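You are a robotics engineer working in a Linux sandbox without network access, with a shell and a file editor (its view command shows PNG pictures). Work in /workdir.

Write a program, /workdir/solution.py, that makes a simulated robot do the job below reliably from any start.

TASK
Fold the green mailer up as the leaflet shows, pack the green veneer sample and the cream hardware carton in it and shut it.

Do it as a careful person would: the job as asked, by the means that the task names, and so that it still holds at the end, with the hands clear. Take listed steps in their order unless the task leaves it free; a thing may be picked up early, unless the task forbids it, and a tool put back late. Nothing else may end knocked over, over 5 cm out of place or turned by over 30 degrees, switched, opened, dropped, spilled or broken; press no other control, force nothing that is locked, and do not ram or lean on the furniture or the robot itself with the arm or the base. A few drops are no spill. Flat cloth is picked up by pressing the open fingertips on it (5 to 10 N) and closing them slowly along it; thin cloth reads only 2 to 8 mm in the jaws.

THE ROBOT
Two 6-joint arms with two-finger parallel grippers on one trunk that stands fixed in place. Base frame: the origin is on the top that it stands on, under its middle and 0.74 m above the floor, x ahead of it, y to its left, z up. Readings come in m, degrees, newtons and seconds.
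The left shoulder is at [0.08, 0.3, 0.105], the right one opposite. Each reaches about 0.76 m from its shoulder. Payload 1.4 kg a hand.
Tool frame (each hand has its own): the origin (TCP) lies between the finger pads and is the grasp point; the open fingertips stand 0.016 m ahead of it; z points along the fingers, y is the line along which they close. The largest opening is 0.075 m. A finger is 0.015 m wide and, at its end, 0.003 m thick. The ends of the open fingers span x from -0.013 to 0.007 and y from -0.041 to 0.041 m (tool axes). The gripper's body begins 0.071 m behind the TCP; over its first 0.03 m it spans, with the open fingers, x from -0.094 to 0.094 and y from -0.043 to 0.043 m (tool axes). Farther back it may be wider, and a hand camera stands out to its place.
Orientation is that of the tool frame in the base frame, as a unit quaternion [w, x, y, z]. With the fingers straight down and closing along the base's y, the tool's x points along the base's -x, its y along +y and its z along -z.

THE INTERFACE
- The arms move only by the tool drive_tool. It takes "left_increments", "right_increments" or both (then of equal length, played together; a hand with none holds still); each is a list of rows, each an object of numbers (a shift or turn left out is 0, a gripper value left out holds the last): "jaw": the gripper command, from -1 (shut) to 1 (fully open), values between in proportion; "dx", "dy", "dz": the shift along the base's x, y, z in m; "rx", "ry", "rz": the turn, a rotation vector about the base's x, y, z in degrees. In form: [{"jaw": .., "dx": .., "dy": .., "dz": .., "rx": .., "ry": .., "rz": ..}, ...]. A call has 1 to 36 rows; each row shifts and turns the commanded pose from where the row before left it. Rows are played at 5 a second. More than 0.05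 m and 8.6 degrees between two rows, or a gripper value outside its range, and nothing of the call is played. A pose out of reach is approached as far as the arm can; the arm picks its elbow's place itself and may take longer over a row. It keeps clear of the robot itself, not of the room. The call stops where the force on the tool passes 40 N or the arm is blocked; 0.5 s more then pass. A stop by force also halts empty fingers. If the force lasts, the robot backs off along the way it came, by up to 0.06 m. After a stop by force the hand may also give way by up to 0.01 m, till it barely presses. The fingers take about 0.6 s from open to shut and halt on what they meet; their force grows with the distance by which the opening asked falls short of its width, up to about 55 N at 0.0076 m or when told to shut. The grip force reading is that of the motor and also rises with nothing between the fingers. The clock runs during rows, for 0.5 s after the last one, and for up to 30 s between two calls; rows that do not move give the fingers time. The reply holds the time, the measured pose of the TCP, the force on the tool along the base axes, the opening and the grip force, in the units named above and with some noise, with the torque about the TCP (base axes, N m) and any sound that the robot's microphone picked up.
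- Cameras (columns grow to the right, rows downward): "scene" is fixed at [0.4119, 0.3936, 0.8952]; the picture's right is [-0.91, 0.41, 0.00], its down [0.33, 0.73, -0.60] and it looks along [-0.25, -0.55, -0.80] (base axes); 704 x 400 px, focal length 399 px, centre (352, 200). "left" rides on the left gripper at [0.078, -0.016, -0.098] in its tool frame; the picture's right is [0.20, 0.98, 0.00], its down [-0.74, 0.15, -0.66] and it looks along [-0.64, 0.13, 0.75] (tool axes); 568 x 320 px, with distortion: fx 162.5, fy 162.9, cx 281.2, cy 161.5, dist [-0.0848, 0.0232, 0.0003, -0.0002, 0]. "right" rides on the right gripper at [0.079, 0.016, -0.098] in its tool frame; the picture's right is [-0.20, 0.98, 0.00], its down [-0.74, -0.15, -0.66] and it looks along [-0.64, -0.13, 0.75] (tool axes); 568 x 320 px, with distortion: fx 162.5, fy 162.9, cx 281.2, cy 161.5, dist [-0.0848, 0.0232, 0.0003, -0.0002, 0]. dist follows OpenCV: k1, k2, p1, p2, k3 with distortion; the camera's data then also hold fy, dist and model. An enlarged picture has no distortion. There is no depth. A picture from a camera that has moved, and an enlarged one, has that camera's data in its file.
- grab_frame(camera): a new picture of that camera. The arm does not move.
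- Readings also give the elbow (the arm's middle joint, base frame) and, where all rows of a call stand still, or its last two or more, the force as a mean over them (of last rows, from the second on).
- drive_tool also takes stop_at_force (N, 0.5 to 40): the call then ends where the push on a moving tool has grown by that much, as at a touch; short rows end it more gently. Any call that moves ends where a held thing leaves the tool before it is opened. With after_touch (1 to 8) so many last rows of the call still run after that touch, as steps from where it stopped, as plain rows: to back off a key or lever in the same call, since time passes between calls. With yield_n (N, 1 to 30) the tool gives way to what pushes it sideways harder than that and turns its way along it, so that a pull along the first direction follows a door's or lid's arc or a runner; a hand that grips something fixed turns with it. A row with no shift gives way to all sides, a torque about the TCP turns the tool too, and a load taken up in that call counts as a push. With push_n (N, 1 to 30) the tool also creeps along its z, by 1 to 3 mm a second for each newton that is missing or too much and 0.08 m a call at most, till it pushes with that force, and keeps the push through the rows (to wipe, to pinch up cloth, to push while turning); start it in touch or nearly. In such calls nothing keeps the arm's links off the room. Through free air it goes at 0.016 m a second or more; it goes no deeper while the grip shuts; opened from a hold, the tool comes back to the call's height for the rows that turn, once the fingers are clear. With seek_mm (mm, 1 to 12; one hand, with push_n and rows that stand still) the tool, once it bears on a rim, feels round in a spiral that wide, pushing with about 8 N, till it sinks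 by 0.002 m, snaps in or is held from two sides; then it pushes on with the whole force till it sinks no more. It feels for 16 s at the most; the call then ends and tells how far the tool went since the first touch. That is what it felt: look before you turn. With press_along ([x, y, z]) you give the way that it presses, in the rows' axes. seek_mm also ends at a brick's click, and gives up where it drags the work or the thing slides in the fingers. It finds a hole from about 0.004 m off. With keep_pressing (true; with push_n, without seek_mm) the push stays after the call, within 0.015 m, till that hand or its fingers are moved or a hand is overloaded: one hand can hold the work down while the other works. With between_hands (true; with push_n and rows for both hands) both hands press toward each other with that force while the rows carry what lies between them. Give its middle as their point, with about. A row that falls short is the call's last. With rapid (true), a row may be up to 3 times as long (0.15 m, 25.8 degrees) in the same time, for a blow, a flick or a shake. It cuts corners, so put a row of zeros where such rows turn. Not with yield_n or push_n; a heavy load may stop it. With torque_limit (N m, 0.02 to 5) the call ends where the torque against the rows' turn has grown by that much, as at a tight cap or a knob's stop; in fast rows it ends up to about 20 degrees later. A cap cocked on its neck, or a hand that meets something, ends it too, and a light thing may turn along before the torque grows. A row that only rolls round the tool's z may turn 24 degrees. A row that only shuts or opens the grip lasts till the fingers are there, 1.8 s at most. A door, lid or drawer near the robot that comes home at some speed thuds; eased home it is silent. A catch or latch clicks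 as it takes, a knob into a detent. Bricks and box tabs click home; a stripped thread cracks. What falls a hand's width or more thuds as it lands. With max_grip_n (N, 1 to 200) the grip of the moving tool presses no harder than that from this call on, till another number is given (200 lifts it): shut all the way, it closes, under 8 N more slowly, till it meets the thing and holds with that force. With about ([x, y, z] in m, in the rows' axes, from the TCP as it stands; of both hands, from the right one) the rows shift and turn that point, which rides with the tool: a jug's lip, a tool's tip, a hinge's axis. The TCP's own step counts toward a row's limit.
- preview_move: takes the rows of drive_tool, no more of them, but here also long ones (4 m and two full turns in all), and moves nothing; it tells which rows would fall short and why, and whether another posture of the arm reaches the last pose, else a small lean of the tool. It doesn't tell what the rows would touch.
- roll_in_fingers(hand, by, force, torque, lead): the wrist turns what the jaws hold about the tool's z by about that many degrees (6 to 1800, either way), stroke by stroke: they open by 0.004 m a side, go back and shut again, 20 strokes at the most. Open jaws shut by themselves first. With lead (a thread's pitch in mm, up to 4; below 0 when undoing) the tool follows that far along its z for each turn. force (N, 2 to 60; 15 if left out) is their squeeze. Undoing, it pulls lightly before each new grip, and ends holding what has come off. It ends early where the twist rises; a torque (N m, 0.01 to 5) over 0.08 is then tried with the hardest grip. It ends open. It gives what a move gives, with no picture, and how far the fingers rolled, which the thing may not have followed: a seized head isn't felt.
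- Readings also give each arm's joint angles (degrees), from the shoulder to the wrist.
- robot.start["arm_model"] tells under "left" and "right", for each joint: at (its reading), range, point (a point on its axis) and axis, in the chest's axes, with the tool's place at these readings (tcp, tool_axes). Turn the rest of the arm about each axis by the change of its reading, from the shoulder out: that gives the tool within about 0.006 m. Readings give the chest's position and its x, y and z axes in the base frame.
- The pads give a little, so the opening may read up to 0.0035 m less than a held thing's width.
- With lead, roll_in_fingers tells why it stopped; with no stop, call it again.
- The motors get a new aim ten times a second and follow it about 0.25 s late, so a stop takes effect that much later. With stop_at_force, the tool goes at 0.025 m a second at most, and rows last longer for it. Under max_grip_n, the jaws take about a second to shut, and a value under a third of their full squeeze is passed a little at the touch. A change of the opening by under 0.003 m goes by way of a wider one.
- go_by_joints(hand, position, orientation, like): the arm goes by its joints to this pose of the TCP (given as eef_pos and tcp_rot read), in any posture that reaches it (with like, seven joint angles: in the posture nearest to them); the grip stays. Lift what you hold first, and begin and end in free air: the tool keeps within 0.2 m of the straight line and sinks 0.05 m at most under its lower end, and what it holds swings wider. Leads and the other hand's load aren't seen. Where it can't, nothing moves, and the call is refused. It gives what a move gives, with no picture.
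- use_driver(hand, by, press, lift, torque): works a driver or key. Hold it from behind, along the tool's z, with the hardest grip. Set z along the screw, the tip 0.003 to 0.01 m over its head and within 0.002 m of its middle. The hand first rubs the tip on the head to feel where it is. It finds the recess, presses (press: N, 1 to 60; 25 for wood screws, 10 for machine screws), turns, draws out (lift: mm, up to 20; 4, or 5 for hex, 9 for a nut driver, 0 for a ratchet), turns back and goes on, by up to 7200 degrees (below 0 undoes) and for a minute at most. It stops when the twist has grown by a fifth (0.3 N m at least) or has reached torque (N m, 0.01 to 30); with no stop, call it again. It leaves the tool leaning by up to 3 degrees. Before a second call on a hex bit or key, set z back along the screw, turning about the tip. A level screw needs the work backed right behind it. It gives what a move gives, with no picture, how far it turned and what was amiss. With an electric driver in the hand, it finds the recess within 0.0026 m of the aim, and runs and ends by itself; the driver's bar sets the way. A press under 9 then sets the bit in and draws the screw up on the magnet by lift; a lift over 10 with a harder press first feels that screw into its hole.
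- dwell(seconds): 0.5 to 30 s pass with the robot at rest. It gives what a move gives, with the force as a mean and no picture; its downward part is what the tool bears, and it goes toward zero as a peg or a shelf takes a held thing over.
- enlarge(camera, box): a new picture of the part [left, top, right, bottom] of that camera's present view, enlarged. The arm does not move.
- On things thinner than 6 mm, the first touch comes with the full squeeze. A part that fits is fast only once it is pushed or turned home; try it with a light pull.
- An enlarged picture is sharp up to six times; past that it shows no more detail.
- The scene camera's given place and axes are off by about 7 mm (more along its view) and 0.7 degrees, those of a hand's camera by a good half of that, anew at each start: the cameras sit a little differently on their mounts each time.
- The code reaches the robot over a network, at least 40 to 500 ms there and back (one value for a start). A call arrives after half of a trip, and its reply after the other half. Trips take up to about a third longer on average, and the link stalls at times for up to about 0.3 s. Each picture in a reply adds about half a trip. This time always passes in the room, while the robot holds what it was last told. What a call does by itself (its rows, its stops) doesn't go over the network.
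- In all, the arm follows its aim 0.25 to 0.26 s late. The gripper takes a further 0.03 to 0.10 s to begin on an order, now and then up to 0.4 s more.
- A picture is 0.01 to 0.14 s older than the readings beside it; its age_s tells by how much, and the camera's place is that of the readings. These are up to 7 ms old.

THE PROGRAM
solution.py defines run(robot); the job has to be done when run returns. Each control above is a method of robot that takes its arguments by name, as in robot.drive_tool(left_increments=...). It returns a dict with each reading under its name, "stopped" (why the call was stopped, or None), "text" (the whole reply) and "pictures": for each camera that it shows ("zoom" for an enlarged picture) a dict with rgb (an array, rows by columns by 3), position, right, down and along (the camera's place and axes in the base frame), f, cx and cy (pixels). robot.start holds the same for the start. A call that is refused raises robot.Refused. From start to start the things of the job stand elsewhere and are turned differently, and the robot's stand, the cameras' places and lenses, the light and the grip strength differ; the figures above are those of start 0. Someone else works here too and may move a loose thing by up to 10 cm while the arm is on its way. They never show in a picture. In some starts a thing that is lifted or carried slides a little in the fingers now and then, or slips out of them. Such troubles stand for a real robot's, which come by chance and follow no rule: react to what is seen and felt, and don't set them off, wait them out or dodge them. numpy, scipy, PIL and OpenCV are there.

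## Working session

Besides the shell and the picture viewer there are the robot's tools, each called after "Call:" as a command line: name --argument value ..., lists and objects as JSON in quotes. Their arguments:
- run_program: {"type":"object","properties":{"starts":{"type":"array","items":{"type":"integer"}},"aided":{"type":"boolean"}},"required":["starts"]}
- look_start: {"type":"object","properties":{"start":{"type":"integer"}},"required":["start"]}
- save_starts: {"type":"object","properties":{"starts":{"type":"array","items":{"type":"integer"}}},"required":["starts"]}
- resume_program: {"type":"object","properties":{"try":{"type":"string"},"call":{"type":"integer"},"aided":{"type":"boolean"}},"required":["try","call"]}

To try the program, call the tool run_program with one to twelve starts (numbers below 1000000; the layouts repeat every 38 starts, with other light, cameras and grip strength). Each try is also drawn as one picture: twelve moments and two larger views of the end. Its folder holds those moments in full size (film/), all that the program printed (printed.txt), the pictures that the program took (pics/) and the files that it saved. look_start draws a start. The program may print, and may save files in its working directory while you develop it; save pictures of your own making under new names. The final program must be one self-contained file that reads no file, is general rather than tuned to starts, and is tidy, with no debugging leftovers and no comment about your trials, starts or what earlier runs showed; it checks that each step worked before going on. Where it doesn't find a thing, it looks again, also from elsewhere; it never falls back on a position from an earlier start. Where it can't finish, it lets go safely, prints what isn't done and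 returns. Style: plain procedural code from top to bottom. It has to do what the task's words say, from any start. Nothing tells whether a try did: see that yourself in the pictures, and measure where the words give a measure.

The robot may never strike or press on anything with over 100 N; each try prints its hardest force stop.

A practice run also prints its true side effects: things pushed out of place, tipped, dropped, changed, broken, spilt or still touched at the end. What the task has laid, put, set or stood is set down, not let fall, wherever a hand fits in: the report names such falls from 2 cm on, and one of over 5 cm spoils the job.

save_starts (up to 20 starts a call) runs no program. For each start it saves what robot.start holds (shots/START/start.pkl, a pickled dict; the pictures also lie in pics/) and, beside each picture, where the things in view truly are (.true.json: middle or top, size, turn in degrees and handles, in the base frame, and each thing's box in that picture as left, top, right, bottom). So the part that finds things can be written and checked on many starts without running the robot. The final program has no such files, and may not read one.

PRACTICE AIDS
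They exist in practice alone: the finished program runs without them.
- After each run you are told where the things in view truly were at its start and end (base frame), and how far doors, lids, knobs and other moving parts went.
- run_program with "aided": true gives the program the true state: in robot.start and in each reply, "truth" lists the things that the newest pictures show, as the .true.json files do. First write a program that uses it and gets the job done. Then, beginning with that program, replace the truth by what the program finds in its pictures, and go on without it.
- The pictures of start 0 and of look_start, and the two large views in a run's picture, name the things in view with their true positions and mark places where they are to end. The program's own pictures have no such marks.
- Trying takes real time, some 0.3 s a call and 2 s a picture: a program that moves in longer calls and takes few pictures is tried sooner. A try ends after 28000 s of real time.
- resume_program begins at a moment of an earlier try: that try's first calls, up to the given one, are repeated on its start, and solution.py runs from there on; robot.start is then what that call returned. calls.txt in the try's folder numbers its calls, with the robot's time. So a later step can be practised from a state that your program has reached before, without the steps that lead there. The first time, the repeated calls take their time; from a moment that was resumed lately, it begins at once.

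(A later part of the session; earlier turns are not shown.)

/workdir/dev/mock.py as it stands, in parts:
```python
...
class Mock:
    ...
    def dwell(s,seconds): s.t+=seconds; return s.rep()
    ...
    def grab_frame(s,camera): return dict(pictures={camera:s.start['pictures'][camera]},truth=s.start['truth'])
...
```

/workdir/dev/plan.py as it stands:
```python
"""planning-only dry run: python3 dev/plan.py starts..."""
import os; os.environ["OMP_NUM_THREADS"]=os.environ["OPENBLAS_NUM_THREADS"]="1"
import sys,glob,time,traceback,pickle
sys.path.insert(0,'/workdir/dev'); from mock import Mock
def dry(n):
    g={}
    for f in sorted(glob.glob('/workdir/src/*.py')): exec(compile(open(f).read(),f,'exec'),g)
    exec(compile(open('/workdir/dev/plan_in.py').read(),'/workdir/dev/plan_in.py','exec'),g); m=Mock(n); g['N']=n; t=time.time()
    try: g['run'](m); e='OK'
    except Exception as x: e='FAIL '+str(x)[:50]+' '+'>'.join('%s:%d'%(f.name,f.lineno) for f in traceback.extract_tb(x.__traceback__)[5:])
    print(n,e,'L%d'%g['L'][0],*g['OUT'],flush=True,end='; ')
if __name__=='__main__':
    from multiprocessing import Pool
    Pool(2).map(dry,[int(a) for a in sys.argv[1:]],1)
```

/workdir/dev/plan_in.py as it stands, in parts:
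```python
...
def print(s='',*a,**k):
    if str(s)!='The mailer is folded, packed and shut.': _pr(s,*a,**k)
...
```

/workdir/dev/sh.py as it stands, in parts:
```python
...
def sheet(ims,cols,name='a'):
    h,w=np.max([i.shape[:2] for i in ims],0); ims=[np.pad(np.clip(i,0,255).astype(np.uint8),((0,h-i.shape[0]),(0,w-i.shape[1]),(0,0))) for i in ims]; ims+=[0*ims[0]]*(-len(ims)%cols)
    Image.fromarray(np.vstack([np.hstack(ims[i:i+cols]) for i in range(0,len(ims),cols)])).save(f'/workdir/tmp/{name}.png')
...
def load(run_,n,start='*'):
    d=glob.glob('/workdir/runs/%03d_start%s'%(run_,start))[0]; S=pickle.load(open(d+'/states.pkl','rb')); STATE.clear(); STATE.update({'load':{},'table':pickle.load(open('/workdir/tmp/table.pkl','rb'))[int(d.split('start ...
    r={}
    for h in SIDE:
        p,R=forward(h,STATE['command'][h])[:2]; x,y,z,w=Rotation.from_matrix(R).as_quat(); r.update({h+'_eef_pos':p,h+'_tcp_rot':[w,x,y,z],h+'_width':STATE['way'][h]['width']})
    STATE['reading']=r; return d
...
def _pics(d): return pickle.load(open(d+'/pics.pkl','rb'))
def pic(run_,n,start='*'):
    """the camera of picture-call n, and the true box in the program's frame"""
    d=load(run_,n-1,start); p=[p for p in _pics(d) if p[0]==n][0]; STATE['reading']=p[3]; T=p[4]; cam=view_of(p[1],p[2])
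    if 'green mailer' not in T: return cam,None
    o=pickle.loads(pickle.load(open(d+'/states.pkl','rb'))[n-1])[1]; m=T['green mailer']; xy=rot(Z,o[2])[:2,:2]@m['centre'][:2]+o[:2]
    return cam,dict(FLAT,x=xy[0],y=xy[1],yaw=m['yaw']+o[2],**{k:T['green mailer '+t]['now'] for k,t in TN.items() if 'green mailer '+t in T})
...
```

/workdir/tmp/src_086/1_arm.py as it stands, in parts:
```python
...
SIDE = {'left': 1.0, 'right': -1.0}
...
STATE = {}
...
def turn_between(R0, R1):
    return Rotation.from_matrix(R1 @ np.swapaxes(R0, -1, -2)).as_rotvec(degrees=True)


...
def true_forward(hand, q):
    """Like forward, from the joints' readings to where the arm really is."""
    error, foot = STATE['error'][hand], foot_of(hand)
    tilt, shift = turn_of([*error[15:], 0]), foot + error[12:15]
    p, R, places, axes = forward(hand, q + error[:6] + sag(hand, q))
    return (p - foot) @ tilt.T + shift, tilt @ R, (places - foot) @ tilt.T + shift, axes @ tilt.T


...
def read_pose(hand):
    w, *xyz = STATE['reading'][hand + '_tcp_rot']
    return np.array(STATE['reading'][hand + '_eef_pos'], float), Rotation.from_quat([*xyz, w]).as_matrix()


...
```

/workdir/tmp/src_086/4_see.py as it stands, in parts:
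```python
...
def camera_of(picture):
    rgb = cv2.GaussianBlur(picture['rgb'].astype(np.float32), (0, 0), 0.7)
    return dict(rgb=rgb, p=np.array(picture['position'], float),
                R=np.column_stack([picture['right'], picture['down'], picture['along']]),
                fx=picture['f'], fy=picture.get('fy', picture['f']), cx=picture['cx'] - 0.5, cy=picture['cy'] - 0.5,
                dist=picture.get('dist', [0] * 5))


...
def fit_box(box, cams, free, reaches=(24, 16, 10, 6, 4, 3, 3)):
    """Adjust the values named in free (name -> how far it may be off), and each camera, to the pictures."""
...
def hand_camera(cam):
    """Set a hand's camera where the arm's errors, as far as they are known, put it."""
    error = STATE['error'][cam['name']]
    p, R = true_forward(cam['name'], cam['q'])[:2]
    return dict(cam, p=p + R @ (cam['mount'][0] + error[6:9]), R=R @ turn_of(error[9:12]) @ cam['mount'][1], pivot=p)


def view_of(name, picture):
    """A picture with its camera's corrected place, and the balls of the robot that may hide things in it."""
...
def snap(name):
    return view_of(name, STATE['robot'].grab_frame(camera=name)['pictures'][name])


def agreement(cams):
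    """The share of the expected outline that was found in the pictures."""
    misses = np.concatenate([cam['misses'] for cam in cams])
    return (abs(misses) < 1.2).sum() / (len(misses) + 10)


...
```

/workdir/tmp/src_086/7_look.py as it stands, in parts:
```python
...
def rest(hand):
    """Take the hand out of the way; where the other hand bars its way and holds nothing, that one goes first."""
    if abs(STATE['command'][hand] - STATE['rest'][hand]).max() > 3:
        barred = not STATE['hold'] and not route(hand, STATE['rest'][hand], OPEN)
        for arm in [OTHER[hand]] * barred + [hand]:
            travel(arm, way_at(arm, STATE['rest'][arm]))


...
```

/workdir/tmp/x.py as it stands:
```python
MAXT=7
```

View /workdir/tmp/a.png

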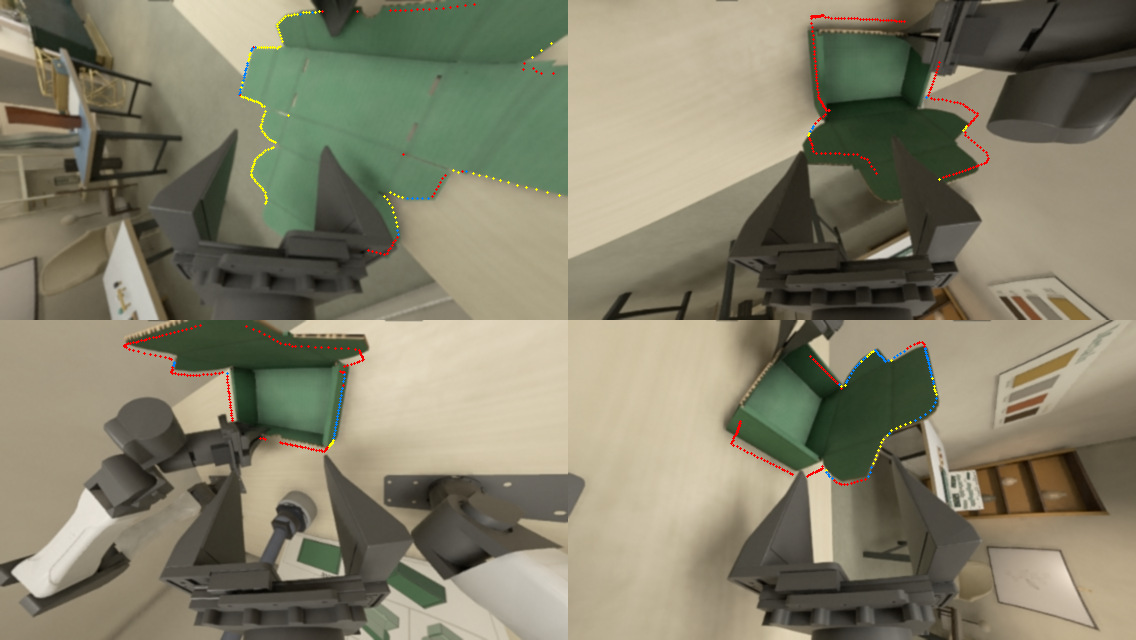

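```bash
cd /workdir && sed -n 1,68p src/4_see.py; sed -n 95,230p src/4_see.py
```

```text
# ---------------------------------------------------------------- seeing

def rim_samples(step=0.005):
    rows = []
    for k, name in enumerate(NAMES):
        outline = PANELS[name]['outline']
        for a, b in zip(outline, np.roll(outline, -1, 0)):
            length = np.linalg.norm(b - a)
            n = max(1, int(length / step))
            for t in (np.arange(n) + 0.5) / n:
                p = a + (b - a) * t
                if not (name == 'front' and abs(p[0]) < 0.013 and p[1] < -0.1):
                    rows.append([k, *p, *(b - a) / length])
    return np.array(rows)


RIM = rim_samples()


def rim_points(frames):
    R, t = (np.array([frames[name][j] for name in NAMES])[RIM[:, 0].astype(int)] for j in (0, 1))
    return t + np.einsum('nij,nj->ni', R[:, :, :2], RIM[:, 1:3]) + R[:, :, 2] * CARD / 2


def project(cam, points):
    d = (points - cam['p']) @ cam['R']
    z = np.maximum(d[..., 2], 1e-3)
    x, y = d[..., 0] / z, d[..., 1] / z
    k1, k2, p1, p2, k3 = cam['dist']
    r2 = np.minimum(x * x + y * y, 8)
    g = 1 + r2 * (k1 + r2 * (k2 + r2 * k3))
    return np.stack([cam['cx'] + cam['fx'] * (x * g + 2 * p1 * x * y + p2 * (r2 + 2 * x * x)),
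                     cam['cy'] + cam['fy'] * (y * g + 2 * p2 * x * y + p1 * (r2 + 2 * y * y))], -1)


def camera_of(picture):
    rgb = cv2.GaussianBlur(picture['rgb'].astype(np.float32), (0, 0), 0.7)
    return dict(rgb=rgb, p=np.array(picture['position'], float),
                R=np.column_stack([picture['right'], picture['down'], picture['along']]),
                fx=picture['f'], fy=picture.get('fy', picture['f']), cx=picture['cx'] - 0.5, cy=picture['cy'] - 0.5,
                dist=picture.get('dist', [0] * 5))


def panel_hits(frames, eye, points):
    """For each panel and each ray from the eye through a point: where it is hit (1 = at the point)."""
    hits = np.full((len(NAMES), len(points)), np.inf)
    for k, name in enumerate(NAMES):
        R, t = frames[name]
        o, d = (eye - t) @ R, (points - eye) @ R
        s = ((CARD if o[2] > 0 else 0) - o[2]) / (d[:, 2] + 1e-12)
        p = o[:2] + s[:, None] * d[:, :2]
        hits[k] = np.where((beyond_outline(name, p) < 0.0005) & (s > 0), s, np.inf)
    return hits


def hidden_by(spheres, eye, points):
    ray = points - eye
    length = np.linalg.norm(ray, axis=1)
    c = spheres[:, :3] - eye
    along = np.clip(ray @ c.T / length[:, None], 0, length[:, None])
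    miss = (c * c).sum(1) - 2 * along * (ray @ c.T) / length[:, None] + along ** 2
    return ((miss < spheres[:, 3] ** 2) & ((c * c).sum(1) > (spheres[:, 3] + 0.03) ** 2)).any(1)


def sample(image, uv):
    uv = uv.astype(np.float32)
    return cv2.remap(image, uv[..., 0], uv[..., 1], cv2.INTER_LINEAR, borderMode=cv2.BORDER_REPLICATE)

    """How far along each normal the green ends, in pixels; nan where it does not."""
    t = np.arange(-reach - 3, reach + 3.1, 0.5)
    rgb = sample(cam['rgb'], uv[:, None] + t[None, :, None] * normal[:, None])
    green, excess = greenness(rgb), rgb[..., 1] - rgb[..., 0]
    drop = excess[:, 3:-7] - excess[:, 7:-3]
    real = (green[:, :-10] > 0.09) & (green[:, 10:] < 0.06)
    real[:, 1:-1] &= (drop[:, 1:-1] >= drop[:, 2:]) & (drop[:, 1:-1] >= drop[:, :-2])
    real &= drop > 0.35 * (excess[:, :-10] - excess[:, 10:])
    real[:, [0, -1]] = False
    t = t[5:-5]
    best = np.clip(np.where(real, -abs(t), -1e9).argmax(1), 1, len(t) - 2)
    i = np.arange(len(uv))
    a, b, c = drop[i, best - 1], drop[i, best], drop[i, best + 1]
    return np.where(real[i, best], t[best] + 0.25 * (a - c) / np.minimum(a - 2 * b + c, -1e-6), np.nan)


def ancestors(name):
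    return [] if name is None else [name] + ancestors(PANELS[name]['parent'])


MOVED_BY = {n: np.array([n in ancestors(m) for m in NAMES]) for n in NAMES}


def edge_motion(frames, cam, names, k, P, uv, normal):
    """How the outline moves along its normals in the picture with each named value, and with the camera's shift and turn."""
    grad = np.stack([((project(cam, P + 1e-4 * e) - uv) * normal).sum(1) * 1e4 for e in np.eye(3)], 1)
    J = np.zeros((len(k), len(names)))
    for i, name in enumerate(names):
        if name in 'xy':
            J[:, i] = grad[:, 'xy'.index(name)]
            continue
        R, t = frames.get(name, frames['base'])
        axis, at = (Z, t) if name == 'yaw' else (R @ PANELS[name]['axis'], t + R @ PANELS[name]['hinge'])
        J[:, i] = np.radians((np.cross(axis, P - at) * grad).sum(1)) * MOVED_BY.get(name, MOVED_BY['base'])[k]
    return J, -np.c_[grad, np.radians(np.cross(P - cam['pivot'], grad))]


def slack(cam, points):
    """How far (pixels) the outline may be off at the points, since the card is thick and not quite flat."""
    return np.hypot(0.8, 0.001 * cam['fx'] / ((points - cam['p']) @ cam['R'][:, 2]))


def fit_box(box, cams, free, reaches=(24, 16, 10, 6, 4, 3, 3)):
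    """Adjust the values named in free (name -> how far it may be off), and each camera, to the pictures."""
    box, cams, names = dict(box), [dict(c) for c in cams], list(free)
    sigma = np.r_[[free[n] for n in names], np.ravel([c['sigma'] for c in cams])]
    total = np.zeros(len(sigma))
    for reach in reaches:
        frames = panel_frames(box)
        rows, offsets = [np.zeros((0, len(sigma)))], [np.zeros(0)]
        for j, cam in enumerate(cams):
            k, P, uv, normal = outline_in_view(frames, cam)
            off = edge_offsets(cam, uv, normal, reach) if len(k) else np.zeros(0)
            cam['misses'] = off / slack(cam, P)
            J = np.zeros((len(k), len(sigma)))
            J[:, :len(names)], J[:, len(names) + 6 * j:][:, :6] = edge_motion(frames, cam, names, k, P, uv, normal)
            rows.append((J / slack(cam, P)[:, None])[np.isfinite(off)])
            offsets.append(cam['misses'][np.isfinite(off)])
        J, off = np.vstack(rows) * sigma, np.concatenate(offsets)
        step = np.zeros(len(sigma))
        for scale in (reach / 2, reach / 3, reach / 5, reach / 5):
            w = 0.25 / (1 + ((off - J @ step) / max(scale, 0.6)) ** 2) ** 2 / max(1, reach / 4) ** 2
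            H = J.T @ (J * w[:, None]) + np.eye(len(sigma))
            step = np.linalg.solve(H, J.T @ (w * off) - total)
        total += step
        step = step * sigma
        for name, d in zip(names, step):
            box[name] += d
        for cam, d in zip(cams, step[len(names):].reshape(-1, 6)):
            turn = turn_of(d[3:])
            cam['p'], cam['R'] = cam['pivot'] + d[:3] + turn @ (cam['p'] - cam['pivot']), turn @ cam['R']
            cam['pivot'] = cam['pivot'] + d[:3]
    return box, cams, np.linalg.inv(H) * np.outer(sigma, sigma)


def hand_camera(cam):
    """Set a hand's camera where the arm's errors, as far as they are known, put it."""
    error = STATE['error'][cam['name']]
    p, R = true_forward(cam['name'], cam['q'])[:2]
    return dict(cam, p=p + R @ (cam['mount'][0] + error[6:9]), R=R @ turn_of(error[9:12]) @ cam['mount'][1], pivot=p)


def view_of(name, picture):
    """A picture with its camera's corrected place, and the balls of the robot that may hide things in it."""
    cam = dict(camera_of(picture), name=name, sigma=[0.002 if name == 'scene' else 0.0008] * 3 + [0.15] * 3,
               robot=np.vstack([POST] + [arm_balls(hand, joints(hand), opening(hand)) for hand in SIDE]))
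    if name == 'scene':
        p, R = STATE.setdefault('scene', (cam['p'], cam['R']))
        return dict(cam, p=p, R=R, pivot=p)
    p, R = read_pose(name)
    mount = STATE['mount'].setdefault(name, ((cam['p'] - p) @ R, Rotation.from_matrix(R.T @ cam['R']).as_matrix()))
    return hand_camera(dict(cam, q=joints(name), mount=mount))


def snap(name):
    return view_of(name, STATE['robot'].grab_frame(camera=name)['pictures'][name])


def agreement(cams):
    """The share of the expected outline that was found in the pictures."""
    misses = np.concatenate([cam['misses'] for cam in cams])
    return (abs(misses) < 1.2).sum() / (len(misses) + 10)


def solve_errors(sightings, places):
    """Find both arms' errors, and the mailer's places, from where the hands' cameras saw it."""
    hands = list(SIDE)
    spread = np.r_[ERROR_SPREAD, ERROR_SPREAD, [0.03, 0.03, 5] * len(places)]
    guess = np.r_[ERROR_GUESS, ERROR_GUESS, np.ravel(places)]
    values = np.r_[STATE['error'][hands[0]], STATE['error'][hands[1]], np.ravel(places)]
    for round_ in range(6):
        H, g = np.diag(spread ** -2.0), (guess - values) / spread ** 2
        for cam, k, seen_p, seen_R, doubt in sightings:
            x, y, yaw = values[34 + 3 * k:][:3]
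            now, middle = hand_camera(cam), np.array([x, y, 0])
            p, R, joint_places, axes = true_forward(cam['name'], cam['q'])
            turn = rot(Z, yaw) @ seen_R @ now['R'].T
            miss = np.r_[middle + rot(Z, yaw) @ seen_p + turn @ (p - now['p']) - p, turn_between(np.eye(3), turn)]

            def turning(about, at):
                return np.c_[np.radians(np.cross(about, p - at)), about].T
            J = np.zeros((6, len(values)))
            J[:, 17 * hands.index(cam['name']):][:, :17] = np.c_[
                turning(axes, joint_places), np.r_[R, 0 * R], turning(R.T, now['p']), np.eye(6, 3),
                turning(np.eye(2, 3), foot_of(cam['name']))]
            J[:, 34 + 3 * k:][:, :3] = -np.c_[np.eye(6, 2), turning(Z[None], middle)]
            weight = np.linalg.inv(doubt + np.diag([0.0005] * 3 + [0.1] * 3) ** 2)
            if round_ > 1:
                weight /= 1 + miss @ weight @ miss / 12
            H += J.T @ weight @ J
            g += J.T @ weight @ miss
        values = values + np.linalg.solve(H, g)
        STATE['error'] = {hands[0]: values[:17], hands[1]: values[17:34]}
    return values[34:].reshape(-1, 3)
```

```bash
cd /workdir && cat > tmp/q.py <<'E'
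exec(open('dev/sh.py').read())
d=load(86,30,16); print(STATE['error'])
for p in _pics(d):
    if p[1]=='right' and (p[0]<25 or 355<p[0]<520):
        try: cam,box=pic(86,p[0],16)
        except Exception as e: continue
        if box is None: continue
        if p[0]<25: load(86,30,16); cam=hand_camera(cam); box=STATE['box']
        best=None
        for dq in (0,4,-4,8,-8):
            c=hand_camera(dict(cam,q=cam['q']+[0,0,0,dq,0,0],sigma=[.01]*3+[4]*3)); f=fit_box(box,[c],{})[1][0]
            if best is None or agreement([f])>best[0]: best=agreement([f]),f
        a,f=best; ax=true_forward('right',cam['q'])[3]; t=turn_between(cam['R'],f['R'])
        print(p[0],'%.2f'%a,np.round(cam['q']),'lag',np.round(cam['q']-STATE['command']['right'],1) if p[0]>25 else '','turn J456',np.round(ax[3:]@t,1),np.round(1000*(f['p']-cam['p'])),p[2].get('age_s'))
E
python3 tmp/q.py
```

```text
{'left': array([ 0.53 ,  0.229,  0.053,  1.281,  0.176, -2.01 , -0.001,  0.002, -0.001,  0.468,  0.022,  0.011, -0.013,  0.002, -0.001, -0.048, -1.56 ]), 'right': array([-0.665, -0.539,  1.367,  8.411, -2.606, -2.529,  0.001,  0.003,  0.002,  0.027, -0.016, -0.095,  0.013, -0.002, -0.005, -0.554, -0.153])}
8 0.85 [52.  7. 92. 79. 86. 33.] lag  turn J456 [-0.1 -0.  -0.5] [-1. -1.  2.] 0.089
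10 0.94 [-17.  -8. 121.  73.  54. -68.] lag  turn J456 [0.8 0.4 0.4] [ 6.  0. -1.] 0.103
13 0.90 [154. -46. 138.  68. 135. -55.] lag  turn J456 [-0.3  0.7  0.2] [ 0. -5. -1.] 0.104
16 0.94 [ -8. -44. 115.  80.  73.  89.] lag  turn J456 [0.2 0.3 0.3] [ 2.  1. -1.] 0.101
18 0.94 [ 89. -33. 116.  75. 102. -91.] lag  turn J456 [-0.8 -1.6  0.8] [-2. -4. -3.] 0.096
376 0.89 [17.  1. 86. 70. 52. 52.] lag [-0.6 -0.5  0.1 -0.5  0.1 -0.4] turn J456 [ 0.8 -0.2  0.7] [4. 0. 1.] 0.095
387 0.81 [29.  8. 71. 76. 63. 58.] lag [ 0.3  0.3  1.  -0.7  0.2 -0.7] turn J456 [ 1.1 -0.1  0.9] [ 0.  2. -1.] 0.102
393 0.91 [ 41.  -5.  94.  79.  64. -97.] lag [-0.7  0.3 -0.4 -0.1 -0.4 -0.4] turn J456 [ 0.3 -0.1  0.2] [3. 1. 1.] 0.096
398 0.85 [30.  8. 71. 74. 60. 47.] lag [ 0.4 -1.7  2.7 -2.4  0.7  0.5] turn J456 [ 0.5 -0.1  1. ] [2. 1. 1.] 0.082
403 0.83 [31. -0. 78. 78. 76. 82.] lag [ 0.1 -0.3  0.5  0.  -0.1 -0.1] turn J456 [0.2 0.  0.8] [1. 2. 2.] 0.079
422 0.84 [ 23. -19. 100.  73.  78.  32.] lag [-0.1 -1.   0.9 -0.4  0.2  0.6] turn J456 [ 0.8 -1.7 -0.8] [-5.  6.  2.] 0.083
425 0.86 [ 82. -41. 115.  68. 107. -92.] lag [ 0.   0.4 -0.3  0.2  0.4  0.9] turn J456 [-1.7 -0.8  1.1] [-3. -2. -1.] 0.075
428 0.91 [-36. -27. 145.  75.  24.   9.] lag [-1.5  1.  -0.5  3.4  0.7 -2.8] turn J456 [-5.8 -0.8 -5.7] [ -9.  -2. -10.] 0.078
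437 0.93 [ 74. -56. 136.  43. 101. -81.] lag [ 1.2  0.1 -0.2  0.2  1.6  1.3] turn J456 [-3.2 -3.3  4. ] [-10.   2.  -8.] 0.084
440 0.88 [ 19. -39. 120.  44.  66.  84.] lag [-0.1  0.1  0.2 -0.2 -0.3 -0.6] turn J456 [ 0.1 -0.1  1.4] [3. 2. 2.] 0.098
443 0.89 [ 33. -35. 114.  43.  59. -89.] lag [-0.8 -0.3 -0.3 -0.  -2.   0.2] turn J456 [-0.   0.1  1.5] [ 4. -4.  2.] 0.084
446 0.86 [ 84. -14. 105.  71. 108. -93.] lag [-0.4  0.2 -0.4  0.2 -0.5  0.3] turn J456 [-0.1 -0.7  0.5] [ 2. -1. -1.] 0.077
450 0.00 [-45.  -5. 110.  77. 106.   1.] lag [ 0.2 -0.3  0.2  0.  -0.1 -0.5] turn J456 [0. 0. 0.] [0. 0. 0.] 0.093
463 0.76 [ 46.  -6.  92.  76.  58. -37.] lag [ 0.5 -0.7  0.3 -0.8  0.   1. ] turn J456 [-0.1 -0.1  0.4] [-1. -1.  1.] 0.09
466 0.79 [ 61. -18. 120.  40.  82. -19.] lag [ 0.1  0.2 -0.6  0.8  0.1  0.1] turn J456 [-0.1 -0.   0.6] [ 4. 11. -3.] 0.106
468 0.86 [ 75.  -8. 114.  48.  90. -26.] lag [-0.1 -0.1 -0.1  0.2 -0.2  0.4] turn J456 [ 0.8 -0.9  0.8] [3. 1. 4.] 0.088
470 0.00 [-98.  14.  84.  78.  92.   1.] lag [ 0.  -0.8  0.8 -0.7  0.6 -0.1] turn J456 [0. 0. 0.] [0. 0. 0.] 0.087
478 0.00 [-83.  -7.  87.  75. 112. -54.] lag [-0.4 -0.3  1.1 -1.3 -0.5 -0.1] turn J456 [0. 0. 0.] [0. 0. 0.] 0.102
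486 0.67 [-24. -18. 128.  77. 120. -77.] lag [ 0.2  0.4  0.1  0.3 -0.2  0.7] turn J456 [2.2 0.3 1.6] [-4.  5.  3.] 0.093
488 0.00 [-80.  -3. 112.  57. 109.   4.] lag [ 0.4 -0.3  0.6  0.   0.3 -0.2] turn J456 [0. 0. 0.] [0. 0. 0.] 0.078
490 0.89 [ 76. -37. 129.  56. 102. -97.] lag [-0.4 -0.4  0.3 -0.8 -0.   0.2] turn J456 [-0.4 -0.8  1.2] [ 1. -2.  0.] 0.095
493 0.00 [-47. -19. 115.  76. 124. -22.] lag [ 0.3  0.2 -0.2 -0.1 -0.4 -1.1] turn J456 [0. 0. 0.] [0. 0. 0.] 0.082
506 0.88 [ 3.  1. 98. 61. 50. 78.] lag [-0.1 -0.2 -0.1 -0.3  0.3  0.4] turn J456 [0.5 0.4 0.8] [5. 4. 3.] 0.103
509 0.86 [ 26. -17.  92.  76.  76. 101.] lag [ 0.2 -0.5  0.   0.2 -0.   0.3] turn J456 [ 0.  -0.2  1. ] [3. 1. 2.] 0.08
511 0.88 [ 48. -25.  99.  60.  94. 100.] lag [ 0.  -0.4  0.3  0.3  0.3  0.5] turn J456 [ 0.3 -0.9  2.4] [6. 3. 7.] 0.102
519 0.70 [-43. -24. 122.  80. 121. -77.] lag [ 0.2  0.1  0.   0.1 -0.1  1.2] turn J456 [3.1 2.  2.7] [-8. 15.  5.] 0.106
```

```bash
cd /workdir && cat > tmp/q.py <<'E'
exec(open('dev/sh.py').read())
for r,s in ((86,16),(86,22),(86,11),(83,10),(83,17),(83,9)):
  d=load(r,30,s); L=[]
  for p in _pics(d):
    if p[1] in SIDE:
        STATE['reading']=p[3]; c=camera_of(p[2]); R=read_pose(p[1])[1]@STATE['mount'][p[1]][1]
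        L.append((p[0],p[1][0],round(float(np.linalg.norm(turn_between(R,c['R']))),1)))
  print(r,s,len(L),np.percentile([l[2] for l in L],[50,75,90]),[l for l in L if l[2]>.35 and l[0]<520][:30])
E
python3 tmp/q.py
```

```text
86 16 109 [0.1 0.2 0.4] [(8, 'r', 0.5), (167, 'l', 0.4), (195, 'r', 0.4), (197, 'r', 0.4), (257, 'l', 0.5), (281, 'r', 0.5), (290, 'r', 0.7), (376, 'r', 0.4), (422, 'r', 0.6), (428, 'r', 0.8), (437, 'r', 0.4), (470, 'r', 0.6), (478, 'r', 0.4)]
86 22 86 [0.1 0.1 0.2] []
86 11 88 [0.1 0.2 0.2] [(453, 'l', 0.4)]
83 10 84 [0.2 0.2 0.3] []
83 17 74 [0.1 0.2 0.2] [(103, 'l', 0.6), (257, 'l', 0.4), (306, 'l', 0.4)]
83 9 81 [0.2 0.2 0.2] [(14, 'r', 0.5), (296, 'r', 0.4)]
```

```bash
cd /workdir && ./ed <<'E'
sub('4','''def snap(name):
    return view_of(name, STATE['robot'].grab_frame(camera=name)['pictures'][name])''','''def snap(name):
    """A new picture; it is taken again if the hand has not yet come to rest."""
    for _ in range(3):
        picture = STATE['robot'].grab_frame(camera=name)['pictures'][name]
        cam = view_of(name, picture)
        if name == 'scene' or np.linalg.norm(turn_between(read_pose(name)[1] @ cam['mount'][1], camera_of(picture)['R'])) < 0.27:
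            break
        STATE['reading'] = STATE['robot'].dwell(seconds=0.8)
    return cam''')
E
./lt 86 25 28-39; ls runs/086_start25/*.png; cat > tmp/q.py <<'E'
exec(open('dev/sh.py').read())
d=load(86,41,25); print(STATE['items'],STATE['last seen'])
for p in _pics(d):
    if 28<p[0]<62 and 'green veneer sample' in p[4]: v=p[4]['green veneer sample']; print(p[0],p[1],v['centre'],v['yaw'],v['tilt'])
for n in (41,42,53,54): load(86,n,25); print(n,STATE['command']['left'],STATE['way']['left']['p'])
sheet([np.array(Image.open(d+'/t%d.png'%n)) for n in (42,56)],2)
E
python3 tmp/q.py
```

```text
cal#28 r 10 off [-14.6 0.3 -0.6]; loc#33 v [57 34 59] e [-2 1 -0]; loc#39 h [6 -10 73] e [5 -0 -1]; TROUBLE#39 there is no place where both hands reach the mailer best_place; plan r6(32,45,-114) 1 85
runs/086_start25/film.png
runs/086_start25/t173.png
runs/086_start25/t200.png
runs/086_start25/t214.png
runs/086_start25/t228.png
runs/086_start25/t242.png
runs/086_start25/t42.png
runs/086_start25/t56.png
{'hardware carton': array([ 0.06, -0.1 , 72.55])} {'veneer sample': array([ 0.57 ,  0.345, 59.25 ]), 'hardware carton': array([ 0.06, -0.1 , 72.55])}
31 left [0.583, 0.35, 0.008] -120.0 0
33 left [0.583, 0.35, 0.008] -120.0 0
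35 right [0.583, 0.35, 0.008] -120.0 0
37 left [0.583, 0.35, 0.008] -120.0 0
39 right [0.583, 0.35, 0.008] -120.0 0
43 scene [0.638, 0.387, 0.008] -118.0 0
50 left [0.638, 0.387, 0.008] -118.0 0
52 left [0.638, 0.387, 0.008] -118.0 0
57 scene [0.614, 0.387, 0.008] -119.0 0
41 [  3.578  41.763  62.148  57.034 119.206  56.888] [0.553 0.316 0.059]
42 [  0.889  45.628  65.387  48.597 118.514  53.986] [0.566 0.338 0.015]
53 [ -7.916  50.285  45.595  63.07   81.914 -94.277] [0.603 0.394 0.068]
54 [ -7.765  45.308  64.763  56.509  83.423 -93.474] [0.555 0.39  0.015]
```

```bash
cd /workdir && cat dev/stop.py; echo 'MAXT=9' > tmp/x.py; ./mk dev/real.py dev/stop.py tmp/x.py && rm -rf tmp/src_087 && cp -r src tmp/src_087 && timeout 200 python3 dev/plan.py 20 | tail -3 | cut -c1-400
```

```text
_fh=free_hands
def free_hands():
    try: shot('t%d'%DBG['n'])
    except IndexError: shot('t%d'%DBG['n'],'scene')
    log(' state',tstate()); DBG['tr']=DBG.get('tr',0)+1
    if DBG['tr']>=globals().get('MAXT',6): raise SystemExit
    _fh()
20 OK L53 drag17(10,-2); 
```

Call:
run_program --starts '[3,12,16,44,45,53,63,65,75,20,21,24]' --aided true

```text
start 3: the program ran to its end; ended at 16 s after 12 calls; force stops 0; side effects: none; picture: runs/089_start3/film.png
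truly, at the start (base frame, m): green mailer middle [0.244, -0.379, 0.002], turned -10.0 degrees; green veneer sample middle [0.132, 0.093, 0.008], turned -126.0 degrees; green mailer inside top [0.245, -0.375, 0.003], turned -10.0 degrees; cream hardware carton middle [0.575, -0.309, 0.009], turned -67.0 degrees; green mailer front wall middle [0.229, -0.464, 0.002], turned to 0.0 degrees (shut 90.0, open 0.0); green mailer left front ear middle [0.112, -0.442, 0.002], turned to -0.0 degrees (shut 90.0, open 0.0); green mailer right front ear middle [0.348, -0.484, 0.002], turned to -0.0 degrees (shut 90.0, open 0.0); green mailer left outer wall middle [0.117, -0.356, 0.002], turned to -0.0 degrees (shut 90.0, open 0.0); green mailer right outer wall middle [0.371, -0.401, 0.002], turned to -0.0 degrees (shut 90.0, open 0.0); leaflet middle [0.492, -0.003, 0.133], turned -45.0 degrees; green mailer right wall top middle [0.405, -0.407, 0.002], turned to 0.0 degrees (shut 90.0, open 0.0); green mailer left inner wall middle [0.051, -0.345, 0.002], turned to 0.0 degrees (shut 90.0, open 0.0); green mailer right inner wall middle [0.438, -0.413, 0.002], turned to 0.0 degrees (shut 90.0, open 0.0); green mailer back wall middle [0.259, -0.293, 0.002], turned to -0.0 degrees (shut 90.0, open 0.0); green mailer left back ear middle [0.141, -0.274, 0.002], turned to 0.0 degrees (shut 90.0, open 0.0); green mailer right back ear middle [0.377, -0.315, 0.002], turned to 0.0 degrees (shut 90.0, open 0.0)
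truly, at the end (base frame, m): green mailer middle [0.244, -0.379, 0.002], turned -10.0 degrees; green veneer sample middle [0.132, 0.093, 0.008], turned -126.0 degrees; green mailer inside top [0.245, -0.375, 0.003], turned -10.0 degrees; cream hardware carton middle [0.575, -0.309, 0.009], turned -67.0 degrees; green mailer front wall middle [0.229, -0.464, 0.002], turned to 0.0 degrees (shut 90.0, open 0.0); green mailer left front ear middle [0.112, -0.442, 0.002], turned to -0.0 degrees (shut 90.0, open 0.0); green mailer right front ear middle [0.348, -0.484, 0.002], turned to -0.0 degrees (shut 90.0, open 0.0); green mailer left outer wall middle [0.117, -0.356, 0.002], turned to -0.0 degrees (shut 90.0, open 0.0); green mailer right outer wall middle [0.371, -0.401, 0.002], turned to -0.0 degrees (shut 90.0, open 0.0); green mailer left wall top middle [0.084, -0.351, 0.002], turned to 0.0 degrees (shut 90.0, open 0.0); green mailer right wall top middle [0.405, -0.407, 0.002], turned to 0.0 degrees (shut 90.0, open 0.0); green mailer left inner wall middle [0.051, -0.345, 0.002], turned to 0.0 degrees (shut 90.0, open 0.0); green mailer right inner wall middle [0.438, -0.413, 0.002], turned to 0.0 degrees (shut 90.0, open 0.0); green mailer back wall middle [0.259, -0.293, 0.002], turned to -0.0 degrees (shut 90.0, open 0.0); green mailer left back ear middle [0.141, -0.274, 0.002], turned to 0.0 degrees (shut 90.0, open 0.0); green mailer right back ear middle [0.377, -0.315, 0.002], turned to 0.0 degrees (shut 90.0, open 0.0)
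truly, parts that move: green mailer front wall turns from 90 (shut) to 0 (open) degrees: 0 at the start, 0 to 0 on the way, 0 at the end; green mailer left front ear turns from 90 (shut) to 0 (open) degrees: -0 at the start, -0 to -0 on the way, -0 at the end; green mailer right front ear turns from 90 (shut) to 0 (open) degrees: -0 at the start, -0 to -0 on the way, -0 at the end; green mailer left outer wall turns from 90 (shut) to 0 (open) degrees: -0 at the start, -0 to -0 on the way, -0 at the end; green mailer right outer wall turns from 90 (shut) to 0 (open) degrees: -0 at the start, -0 to -0 on the way, -0 at the end; green mailer right wall top turns from 90 (shut) to 0 (open) degrees: 0 at the start, 0 to 0 on the way, 0 at the end; green mailer left inner wall turns from 90 (shut) to 0 (open) degrees: 0 at the start, 0 to 0 on the way, 0 at the end; green mailer right inner wall turns from 90 (shut) to 0 (open) degrees: 0 at the start, 0 to 0 on the way, 0 at the end
Stopped because a move was cut short: the mailer is not folded up or packed or shut.

start 12: the program ran to its end; ended at 1111 s after 452 calls; force stops 0; side effects: none; picture: runs/089_start12/film.png
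truly, at the start (base frame, m): green mailer middle [0.296, -0.371, 0.002], turned -30.0 degrees; green veneer sample middle [0.148, 0.008, 0.008], turned 57.0 degrees; green mailer inside top [0.298, -0.368, 0.003], turned -30.0 degrees; cream hardware carton middle [0.579, -0.592, 0.009], turned 75.0 degrees; green mailer front wall middle [0.252, -0.446, 0.002], turned to 0.0 degrees (shut 90.0, open 0.0); green mailer right front ear middle [0.356, -0.506, 0.002], turned to -0.0 degrees (shut 90.0, open 0.0); leaflet middle [0.448, 0.032, 0.133], turned -39.0 degrees; green mailer left front ear middle [0.149, -0.384, 0.002], turned to -0.0 degrees (shut 90.0, open 0.0); green mailer right outer wall middle [0.407, -0.436, 0.002], turned to -0.0 degrees (shut 90.0, open 0.0); green mailer right wall top middle [0.437, -0.454, 0.002], turned to 0.0 degrees (shut 90.0, open 0.0); green mailer right inner wall middle [0.465, -0.47, 0.002], turned to 0.0 degrees (shut 90.0, open 0.0); green mailer left outer wall middle [0.185, -0.306, 0.002], turned to -0.0 degrees (shut 90.0, open 0.0); green mailer left wall top middle [0.156, -0.289, 0.002], turned to 0.0 degrees (shut 90.0, open 0.0); green mailer left inner wall middle [0.127, -0.272, 0.002], turned to 0.0 degrees (shut 90.0, open 0.0); green mailer back wall middle [0.34, -0.296, 0.002], turned to -0.0 degrees (shut 90.0, open 0.0); green mailer right back ear middle [0.443, -0.358, 0.002], turned to 0.0 degrees (shut 90.0, open 0.0)
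truly, at the end (base frame, m): green mailer middle [0.243, -0.111, 0.002], turned -1.0 degrees; green veneer sample middle [0.238, 0.312, 0.008], turned 134.0 degrees; cream hardware carton middle [0.444, -0.696, 0.009], turned 134.0 degrees; green mailer front wall middle [0.242, -0.168, 0.032], turned to 89.1 degrees (shut 90.0, open 0.0); green mailer left wall top middle [0.148, -0.109, 0.063], turned to 82.7 degrees (shut 90.0, open 0.0); green mailer tuck flap middle [0.244, -0.031, 0.198], turned to 0.6 degrees (shut 90.0, open 0.0); green mailer right front ear middle [0.337, -0.144, 0.031], turned to 89.5 degrees (shut 90.0, open 0.0); green mailer left inner wall middle [0.151, -0.109, 0.033], turned to 96.6 degrees (shut 90.0, open 0.0); green mailer left outer wall middle [0.144, -0.109, 0.032], turned to 89.6 degrees (shut 90.0, open 0.0); green mailer right wall top middle [0.338, -0.112, 0.063], turned to 85.1 degrees (shut 90.0, open 0.0); green mailer lid middle [0.244, -0.04, 0.117], turned to -0.6 degrees (shut 90.0, open 0.0); green mailer right inner wall middle [0.334, -0.112, 0.033], turned to 94.2 degrees (shut 90.0, open 0.0); green mailer right outer wall middle [0.341, -0.112, 0.032], turned to 89.5 degrees (shut 90.0, open 0.0); leaflet middle [0.449, 0.032, 0.133], turned -39.0 degrees; green mailer left lid wing middle [0.134, -0.038, 0.117], turned to -2.1 degrees (shut 90.0, open 0.0); green mailer right lid wing middle [0.353, -0.042, 0.117], turned to 0.1 degrees (shut 90.0, open 0.0)
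truly, parts that move: green mailer front wall turns from 90 (shut) to 0 (open) degrees: 0 at the start, 0 to 90.5 on the way, 89.1 at the end; green mailer right front ear turns from 90 (shut) to 0 (open) degrees: -0 at the start, -0.1 to 110.6 on the way, 89.5 at the end; green mailer left front ear turns from 90 (shut) to 0 (open) degrees: -0 at the start, -5.4 to 89.6 on the way, 89.5 at the end; green mailer right outer wall turns from 90 (shut) to 0 (open) degrees: -0 at the start, -0 to 92.5 on the way, 89.5 at the end; green mailer right wall top turns from 90 (shut) to 0 (open) degrees: 0 at the start, -0.1 to 98.2 on the way, 85.1 at the end; green mailer right inner wall turns from 90 (shut) to 0 (open) degrees: 0 at the start, -0.1 to 107.7 on the way, 94.2 at the end; green mailer left outer wall turns from 90 (shut) to 0 (open) degrees: -0 at the start, -0 to 90.1 on the way, 89.6 at the end; green mailer left wall top turns from 90 (shut) to 0 (open) degrees: 0 at the start, 0 to 82.7 on the way, 82.7 at the end
Put aside: the load has slipped out of the jaws.
Put in: the veneer sample is not in the jaws.
Stopped because the left hand finds no place to look from: the mailer is not packed or shut.

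start 16: the program ran to its end; ended at 396 s after 202 calls; force stops 1, the hardest at 40 N; side effects: none; picture: runs/089_start16/film.png
truly, at the start (base frame, m): green mailer middle [0.222, -0.151, 0.002], turned 102.0 degrees; green veneer sample middle [0.04, -0.478, 0.008], turned 167.0 degrees; green mailer inside top [0.218, -0.152, 0.003], turned 102.0 degrees; cream hardware carton middle [0.016, 0.163, 0.009], turned -76.0 degrees; green mailer left front ear middle [0.33, -0.251, 0.002], turned to -0.0 degrees (shut 90.0, open 0.0); green mailer left inner wall middle [0.262, -0.343, 0.002], turned to 0.0 degrees (shut 90.0, open 0.0); green mailer left wall top middle [0.255, -0.311, 0.002], turned to 0.0 degrees (shut 90.0, open 0.0); green mailer left outer wall middle [0.248, -0.278, 0.002], turned to -0.0 degrees (shut 90.0, open 0.0); green mailer front wall middle [0.307, -0.134, 0.002], turned to 0.0 degrees (shut 90.0, open 0.0); green mailer left back ear middle [0.163, -0.286, 0.002], turned to 0.0 degrees (shut 90.0, open 0.0); green mailer back wall middle [0.137, -0.169, 0.002], turned to -0.0 degrees (shut 90.0, open 0.0); green mailer right front ear middle [0.281, -0.017, 0.002], turned to -0.0 degrees (shut 90.0, open 0.0); green mailer right inner wall middle [0.182, 0.041, 0.002], turned to 0.0 degrees (shut 90.0, open 0.0); green mailer left lid wing middle [0.075, -0.294, 0.002], turned to 0.0 degrees (shut 90.0, open 0.0); green mailer right outer wall middle [0.196, -0.025, 0.002], turned to -0.0 degrees (shut 90.0, open 0.0); green mailer right wall top middle [0.189, 0.008, 0.002], turned to 0.0 degrees (shut 90.0, open 0.0)
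truly, at the end (base frame, m): green mailer middle [0.198, -0.146, 0.002], turned 103.0 degrees; green veneer sample middle [0.04, -0.478, 0.008], turned 167.0 degrees; green mailer inside top [0.194, -0.147, 0.003], turned 103.0 degrees; cream hardware carton middle [-0.067, 0.195, 0.009], turned -79.0 degrees; green mailer front wall middle [0.283, -0.127, 0.005], turned to 6.2 degrees (shut 90.0, open 0.0); green mailer left front ear middle [0.308, -0.244, 0.005], turned to 0.2 degrees (shut 90.0, open 0.0); green mailer left outer wall middle [0.226, -0.272, 0.002], turned to 0.0 degrees (shut 90.0, open 0.0); green mailer left wall top middle [0.234, -0.305, 0.002], turned to -0.0 degrees (shut 90.0, open 0.0); green mailer right front ear middle [0.255, -0.01, 0.005], turned to 0.0 degrees (shut 90.0, open 0.0); green mailer left inner wall middle [0.241, -0.337, 0.002], turned to -0.0 degrees (shut 90.0, open 0.0); green mailer right outer wall middle [0.17, -0.02, 0.002], turned to 0.0 degrees (shut 90.0, open 0.0); green mailer back wall middle [0.113, -0.165, 0.002], turned to -0.0 degrees (shut 90.0, open 0.0); green mailer left back ear middle [0.141, -0.281, 0.002], turned to 0.1 degrees (shut 90.0, open 0.0); green mailer right wall top middle [0.163, 0.013, 0.002], turned to -0.0 degrees (shut 90.0, open 0.0); green mailer right back ear middle [0.088, -0.047, 0.002], turned to 0.2 degrees (shut 90.0, open 0.0); green mailer right inner wall middle [0.155, 0.046, 0.002], turned to -0.0 degrees (shut 90.0, open 0.0)
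truly, parts that move: green mailer left front ear turns from 90 (shut) to 0 (open) degrees: -0 at the start, -0 to 0.2 on the way, 0.2 at the end; green mailer left inner wall turns from 90 (shut) to 0 (open) degrees: 0 at the start, 0 to 0 on the way, -0 at the end; green mailer left wall top turns from 90 (shut) to 0 (open) degrees: 0 at the start, 0 to 0 on the way, -0 at the end; green mailer left outer wall turns from 90 (shut) to 0 (open) degrees: -0 at the start, -0 to 0.5 on the way, 0 at the end; green mailer front wall turns from 90 (shut) to 0 (open) degrees: 0 at the start, 0 to 6.7 on the way, 6.2 at the end; green mailer left back ear turns from 90 (shut) to 0 (open) degrees: 0 at the start, 0 to 0.1 on the way, 0.1 at the end; green mailer back wall turns from 90 (shut) to 0 (open) degrees: -0 at the start, -0.1 to -0 on the way, -0 at the end; green mailer right front ear turns from 90 (shut) to 0 (open) degrees: -0 at the start, -0 to -0 on the way, 0 at the end
Raise front wall: no hand reaches the front wall.
Raise front wall: no hand reaches the front wall.
Raise front wall: a move was cut short.
Raise front wall: no hand reaches the front wall.
Raise front wall: no hand reaches the front wall.
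Raise front wall: no hand reaches the front wall.
Raise front wall: no hand reaches the front wall.
Raise front wall: no hand reaches the front wall.
Raise front wall: no hand reaches the front wall.

start 44: the program ran to its end; ended at 12 s after 13 calls; force stops 0; side effects: none; picture: runs/089_start44/film.png
truly, at the start (base frame, m): green mailer middle [0.275, -0.36, 0.002], turned -12.0 degrees; green veneer sample middle [0.165, 0.16, 0.008], turned -63.0 degrees; green mailer inside top [0.276, -0.356, 0.003], turned -12.0 degrees; cream hardware carton middle [0.555, -0.418, 0.009], turned 20.0 degrees; green mailer front wall middle [0.257, -0.445, 0.002], turned to 0.0 degrees (shut 90.0, open 0.0); green mailer left front ear middle [0.14, -0.418, 0.002], turned to -0.0 degrees (shut 90.0, open 0.0); green mailer right front ear middle [0.374, -0.469, 0.002], turned to -0.0 degrees (shut 90.0, open 0.0); green mailer left outer wall middle [0.149, -0.333, 0.002], turned to -0.0 degrees (shut 90.0, open 0.0); green mailer left wall top middle [0.116, -0.325, 0.002], turned to 0.0 degrees (shut 90.0, open 0.0); green mailer right outer wall middle [0.401, -0.388, 0.002], turned to -0.0 degrees (shut 90.0, open 0.0); green mailer left inner wall middle [0.084, -0.318, 0.002], turned to 0.0 degrees (shut 90.0, open 0.0); green mailer right wall top middle [0.434, -0.395, 0.002], turned to 0.0 degrees (shut 90.0, open 0.0); green mailer right inner wall middle [0.467, -0.402, 0.002], turned to 0.0 degrees (shut 90.0, open 0.0); green mailer back wall middle [0.294, -0.275, 0.002], turned to -0.0 degrees (shut 90.0, open 0.0); green mailer tuck flap middle [0.329, -0.112, 0.002], turned to -0.0 degrees (shut 90.0, open 0.0); green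 mailer left back ear middle [0.176, -0.251, 0.002], turned to 0.0 degrees (shut 90.0, open 0.0)
truly, at the end (base frame, m): green mailer middle [0.275, -0.36, 0.002], turned -12.0 degrees; green veneer sample middle [0.165, 0.16, 0.008], turned -63.0 degrees; green mailer inside top [0.276, -0.356, 0.003], turned -12.0 degrees; cream hardware carton middle [0.555, -0.418, 0.009], turned 20.0 degrees; green mailer front wall middle [0.257, -0.445, 0.002], turned to 0.0 degrees (shut 90.0, open 0.0); green mailer left front ear middle [0.14, -0.418, 0.002], turned to -0.0 degrees (shut 90.0, open 0.0); green mailer right front ear middle [0.374, -0.469, 0.002], turned to -0.0 degrees (shut 90.0, open 0.0); green mailer left outer wall middle [0.149, -0.333, 0.002], turned to -0.0 degrees (shut 90.0, open 0.0); green mailer left wall top middle [0.116, -0.325, 0.002], turned to 0.0 degrees (shut 90.0, open 0.0); green mailer right outer wall middle [0.401, -0.388, 0.002], turned to -0.0 degrees (shut 90.0, open 0.0); green mailer left inner wall middle [0.084, -0.318, 0.002], turned to 0.0 degrees (shut 90.0, open 0.0); green mailer right wall top middle [0.434, -0.395, 0.002], turned to 0.0 degrees (shut 90.0, open 0.0); green mailer right inner wall middle [0.467, -0.402, 0.002], turned to 0.0 degrees (shut 90.0, open 0.0); green mailer back wall middle [0.294, -0.275, 0.002], turned to -0.0 degrees (shut 90.0, open 0.0); green mailer left back ear middle [0.176, -0.251, 0.002], turned to 0.0 degrees (shut 90.0, open 0.0); green mailer right back ear middle [0.411, -0.302, 0.002], turned to 0.0 degrees (shut 90.0, open 0.0)
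truly, parts that move: green mailer front wall turns from 90 (shut) to 0 (open) degrees: 0 at the start, 0 to 0 on the way, 0 at the end; green mailer left front ear turns from 90 (shut) to 0 (open) degrees: -0 at the start, -0 to -0 on the way, -0 at the end; green mailer right front ear turns from 90 (shut) to 0 (open) degrees: -0 at the start, -0 to -0 on the way, -0 at the end; green mailer left outer wall turns from 90 (shut) to 0 (open) degrees: -0 at the start, -0 to -0 on the way, -0 at the end; green mailer left wall top turns from 90 (shut) to 0 (open) degrees: 0 at the start, 0 to 0 on the way, 0 at the end; green mailer right outer wall turns from 90 (shut) to 0 (open) degrees: -0 at the start, -0 to -0 on the way, -0 at the end; green mailer left inner wall turns from 90 (shut) to 0 (open) degrees: 0 at the start, 0 to 0 on the way, 0 at the end; green mailer right wall top turns from 90 (shut) to 0 (open) degrees: 0 at the start, 0 to 0 on the way, 0 at the end
Stopped because a move was cut short: the mailer is not folded up or packed or shut.

start 45: the program ran to its end; ended at 944 s after 371 calls; force stops 0; side effects: sample box right front ear is still touched; sample box right back ear is still touched; picture: runs/089_start45/film.png
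truly, at the start (base frame, m): green mailer middle [0.165, -0.179, 0.002], turned -14.0 degrees; green veneer sample middle [0.0, 0.168, 0.008], turned -25.0 degrees; green mailer inside top [0.166, -0.175, 0.003], turned -14.0 degrees; cream hardware carton middle [0.455, -0.31, 0.009], turned 107.0 degrees; green mailer right inner wall middle [0.355, -0.228, 0.002], turned to 0.0 degrees (shut 90.0, open 0.0); green mailer right wall top middle [0.323, -0.219, 0.002], turned to 0.0 degrees (shut 90.0, open 0.0); green mailer right outer wall middle [0.29, -0.211, 0.002], turned to -0.0 degrees (shut 90.0, open 0.0); green mailer right front ear middle [0.26, -0.292, 0.002], turned to -0.0 degrees (shut 90.0, open 0.0); green mailer tuck flap middle [0.228, 0.067, 0.002], turned to -0.0 degrees (shut 90.0, open 0.0); green mailer right back ear middle [0.303, -0.126, 0.002], turned to 0.0 degrees (shut 90.0, open 0.0); leaflet middle [0.522, -0.041, 0.133], turned -49.0 degrees; green mailer front wall middle [0.144, -0.263, 0.002], turned to 0.0 degrees (shut 90.0, open 0.0); green mailer right lid wing middle [0.314, -0.038, 0.002], turned to 0.0 degrees (shut 90.0, open 0.0); green mailer lid middle [0.208, -0.012, 0.002], turned to -0.0 degrees (shut 90.0, open 0.0); green mailer back wall middle [0.187, -0.095, 0.002], turned to -0.0 degrees (shut 90.0, open 0.0); green mailer left lid wing middle [0.102, 0.016, 0.002], turned to 0.0 degrees (shut 90.0, open 0.0)
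truly, at the end (base frame, m): green mailer middle [0.151, 0.002, 0.002], turned -178.0 degrees; green veneer sample middle [0.0, 0.168, 0.008], turned -25.0 degrees; green mailer inside top [0.151, -0.002, 0.003], turned -178.0 degrees; cream hardware carton middle [0.646, -0.33, 0.009], turned 179.0 degrees; green mailer front wall middle [0.148, 0.085, 0.016], turned to 28.5 degrees (shut 90.0, open 0.0); green mailer left front ear middle [0.253, 0.076, 0.036], turned to 66.0 degrees (shut 90.0, open 0.0); green mailer left outer wall middle [0.28, 0.006, 0.002], turned to 0.1 degrees (shut 90.0, open 0.0); green mailer right front ear middle [0.044, 0.069, 0.036], turned to 66.5 degrees (shut 90.0, open 0.0); green mailer left wall top middle [0.313, 0.007, 0.002], turned to 0.1 degrees (shut 90.0, open 0.0); green mailer back wall middle [0.153, -0.081, 0.018], turned to 31.8 degrees (shut 90.0, open 0.0); green mailer left back ear middle [0.263, -0.066, 0.034], turned to 52.0 degrees (shut 90.0, open 0.0); green mailer right outer wall middle [0.022, -0.003, 0.002], turned to 0.1 degrees (shut 90.0, open 0.0); green mailer left inner wall middle [0.347, 0.008, 0.002], turned to 0.2 degrees (shut 90.0, open 0.0); green mailer right back ear middle [0.042, -0.073, 0.033], turned to 50.8 degrees (shut 90.0, open 0.0); green mailer right wall top middle [-0.012, -0.004, 0.002], turned to -0.1 degrees (shut 90.0, open 0.0); green mailer tuck flap middle [0.158, -0.222, 0.107], turned to 0.8 degrees (shut 90.0, open 0.0)
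truly, parts that move: green mailer right inner wall turns from 90 (shut) to 0 (open) degrees: 0 at the start, -0.1 to 0.1 on the way, -0.1 at the end; green mailer right wall top turns from 90 (shut) to 0 (open) degrees: 0 at the start, -0.1 to 0.1 on the way, -0.1 at the end; green mailer right outer wall turns from 90 (shut) to 0 (open) degrees: -0 at the start, -0.1 to 1.5 on the way, 0.1 at the end; green mailer right front ear turns from 90 (shut) to 0 (open) degrees: -0 at the start, -0.1 to 86.1 on the way, 66.5 at the end; green mailer tuck flap turns from 90 (shut) to 0 (open) degrees: -0 at the start, -0 to 1.1 on the way, 0.8 at the end; green mailer right back ear turns from 90 (shut) to 0 (open) degrees: 0 at the start, 0 to 55 on the way, 50.8 at the end; green mailer front wall turns from 90 (shut) to 0 (open) degrees: 0 at the start, 0 to 90.2 on the way, 28.5 at the end; green mailer right lid wing turns from 90 (shut) to 0 (open) degrees: 0 at the start, -1.4 to 0.3 on the way, -0.5 at the end
Put aside: no hand can grip the veneer sample.
Put aside: no hand can grip the veneer sample.
Put aside: no hand can grip the veneer sample.
Put aside: no hand can grip the veneer sample.
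Raise flap: the mailer does not come to where it is needed.
Raise flap: the front wall is not in the jaws.
Raise flap: the front wall is not in the jaws.
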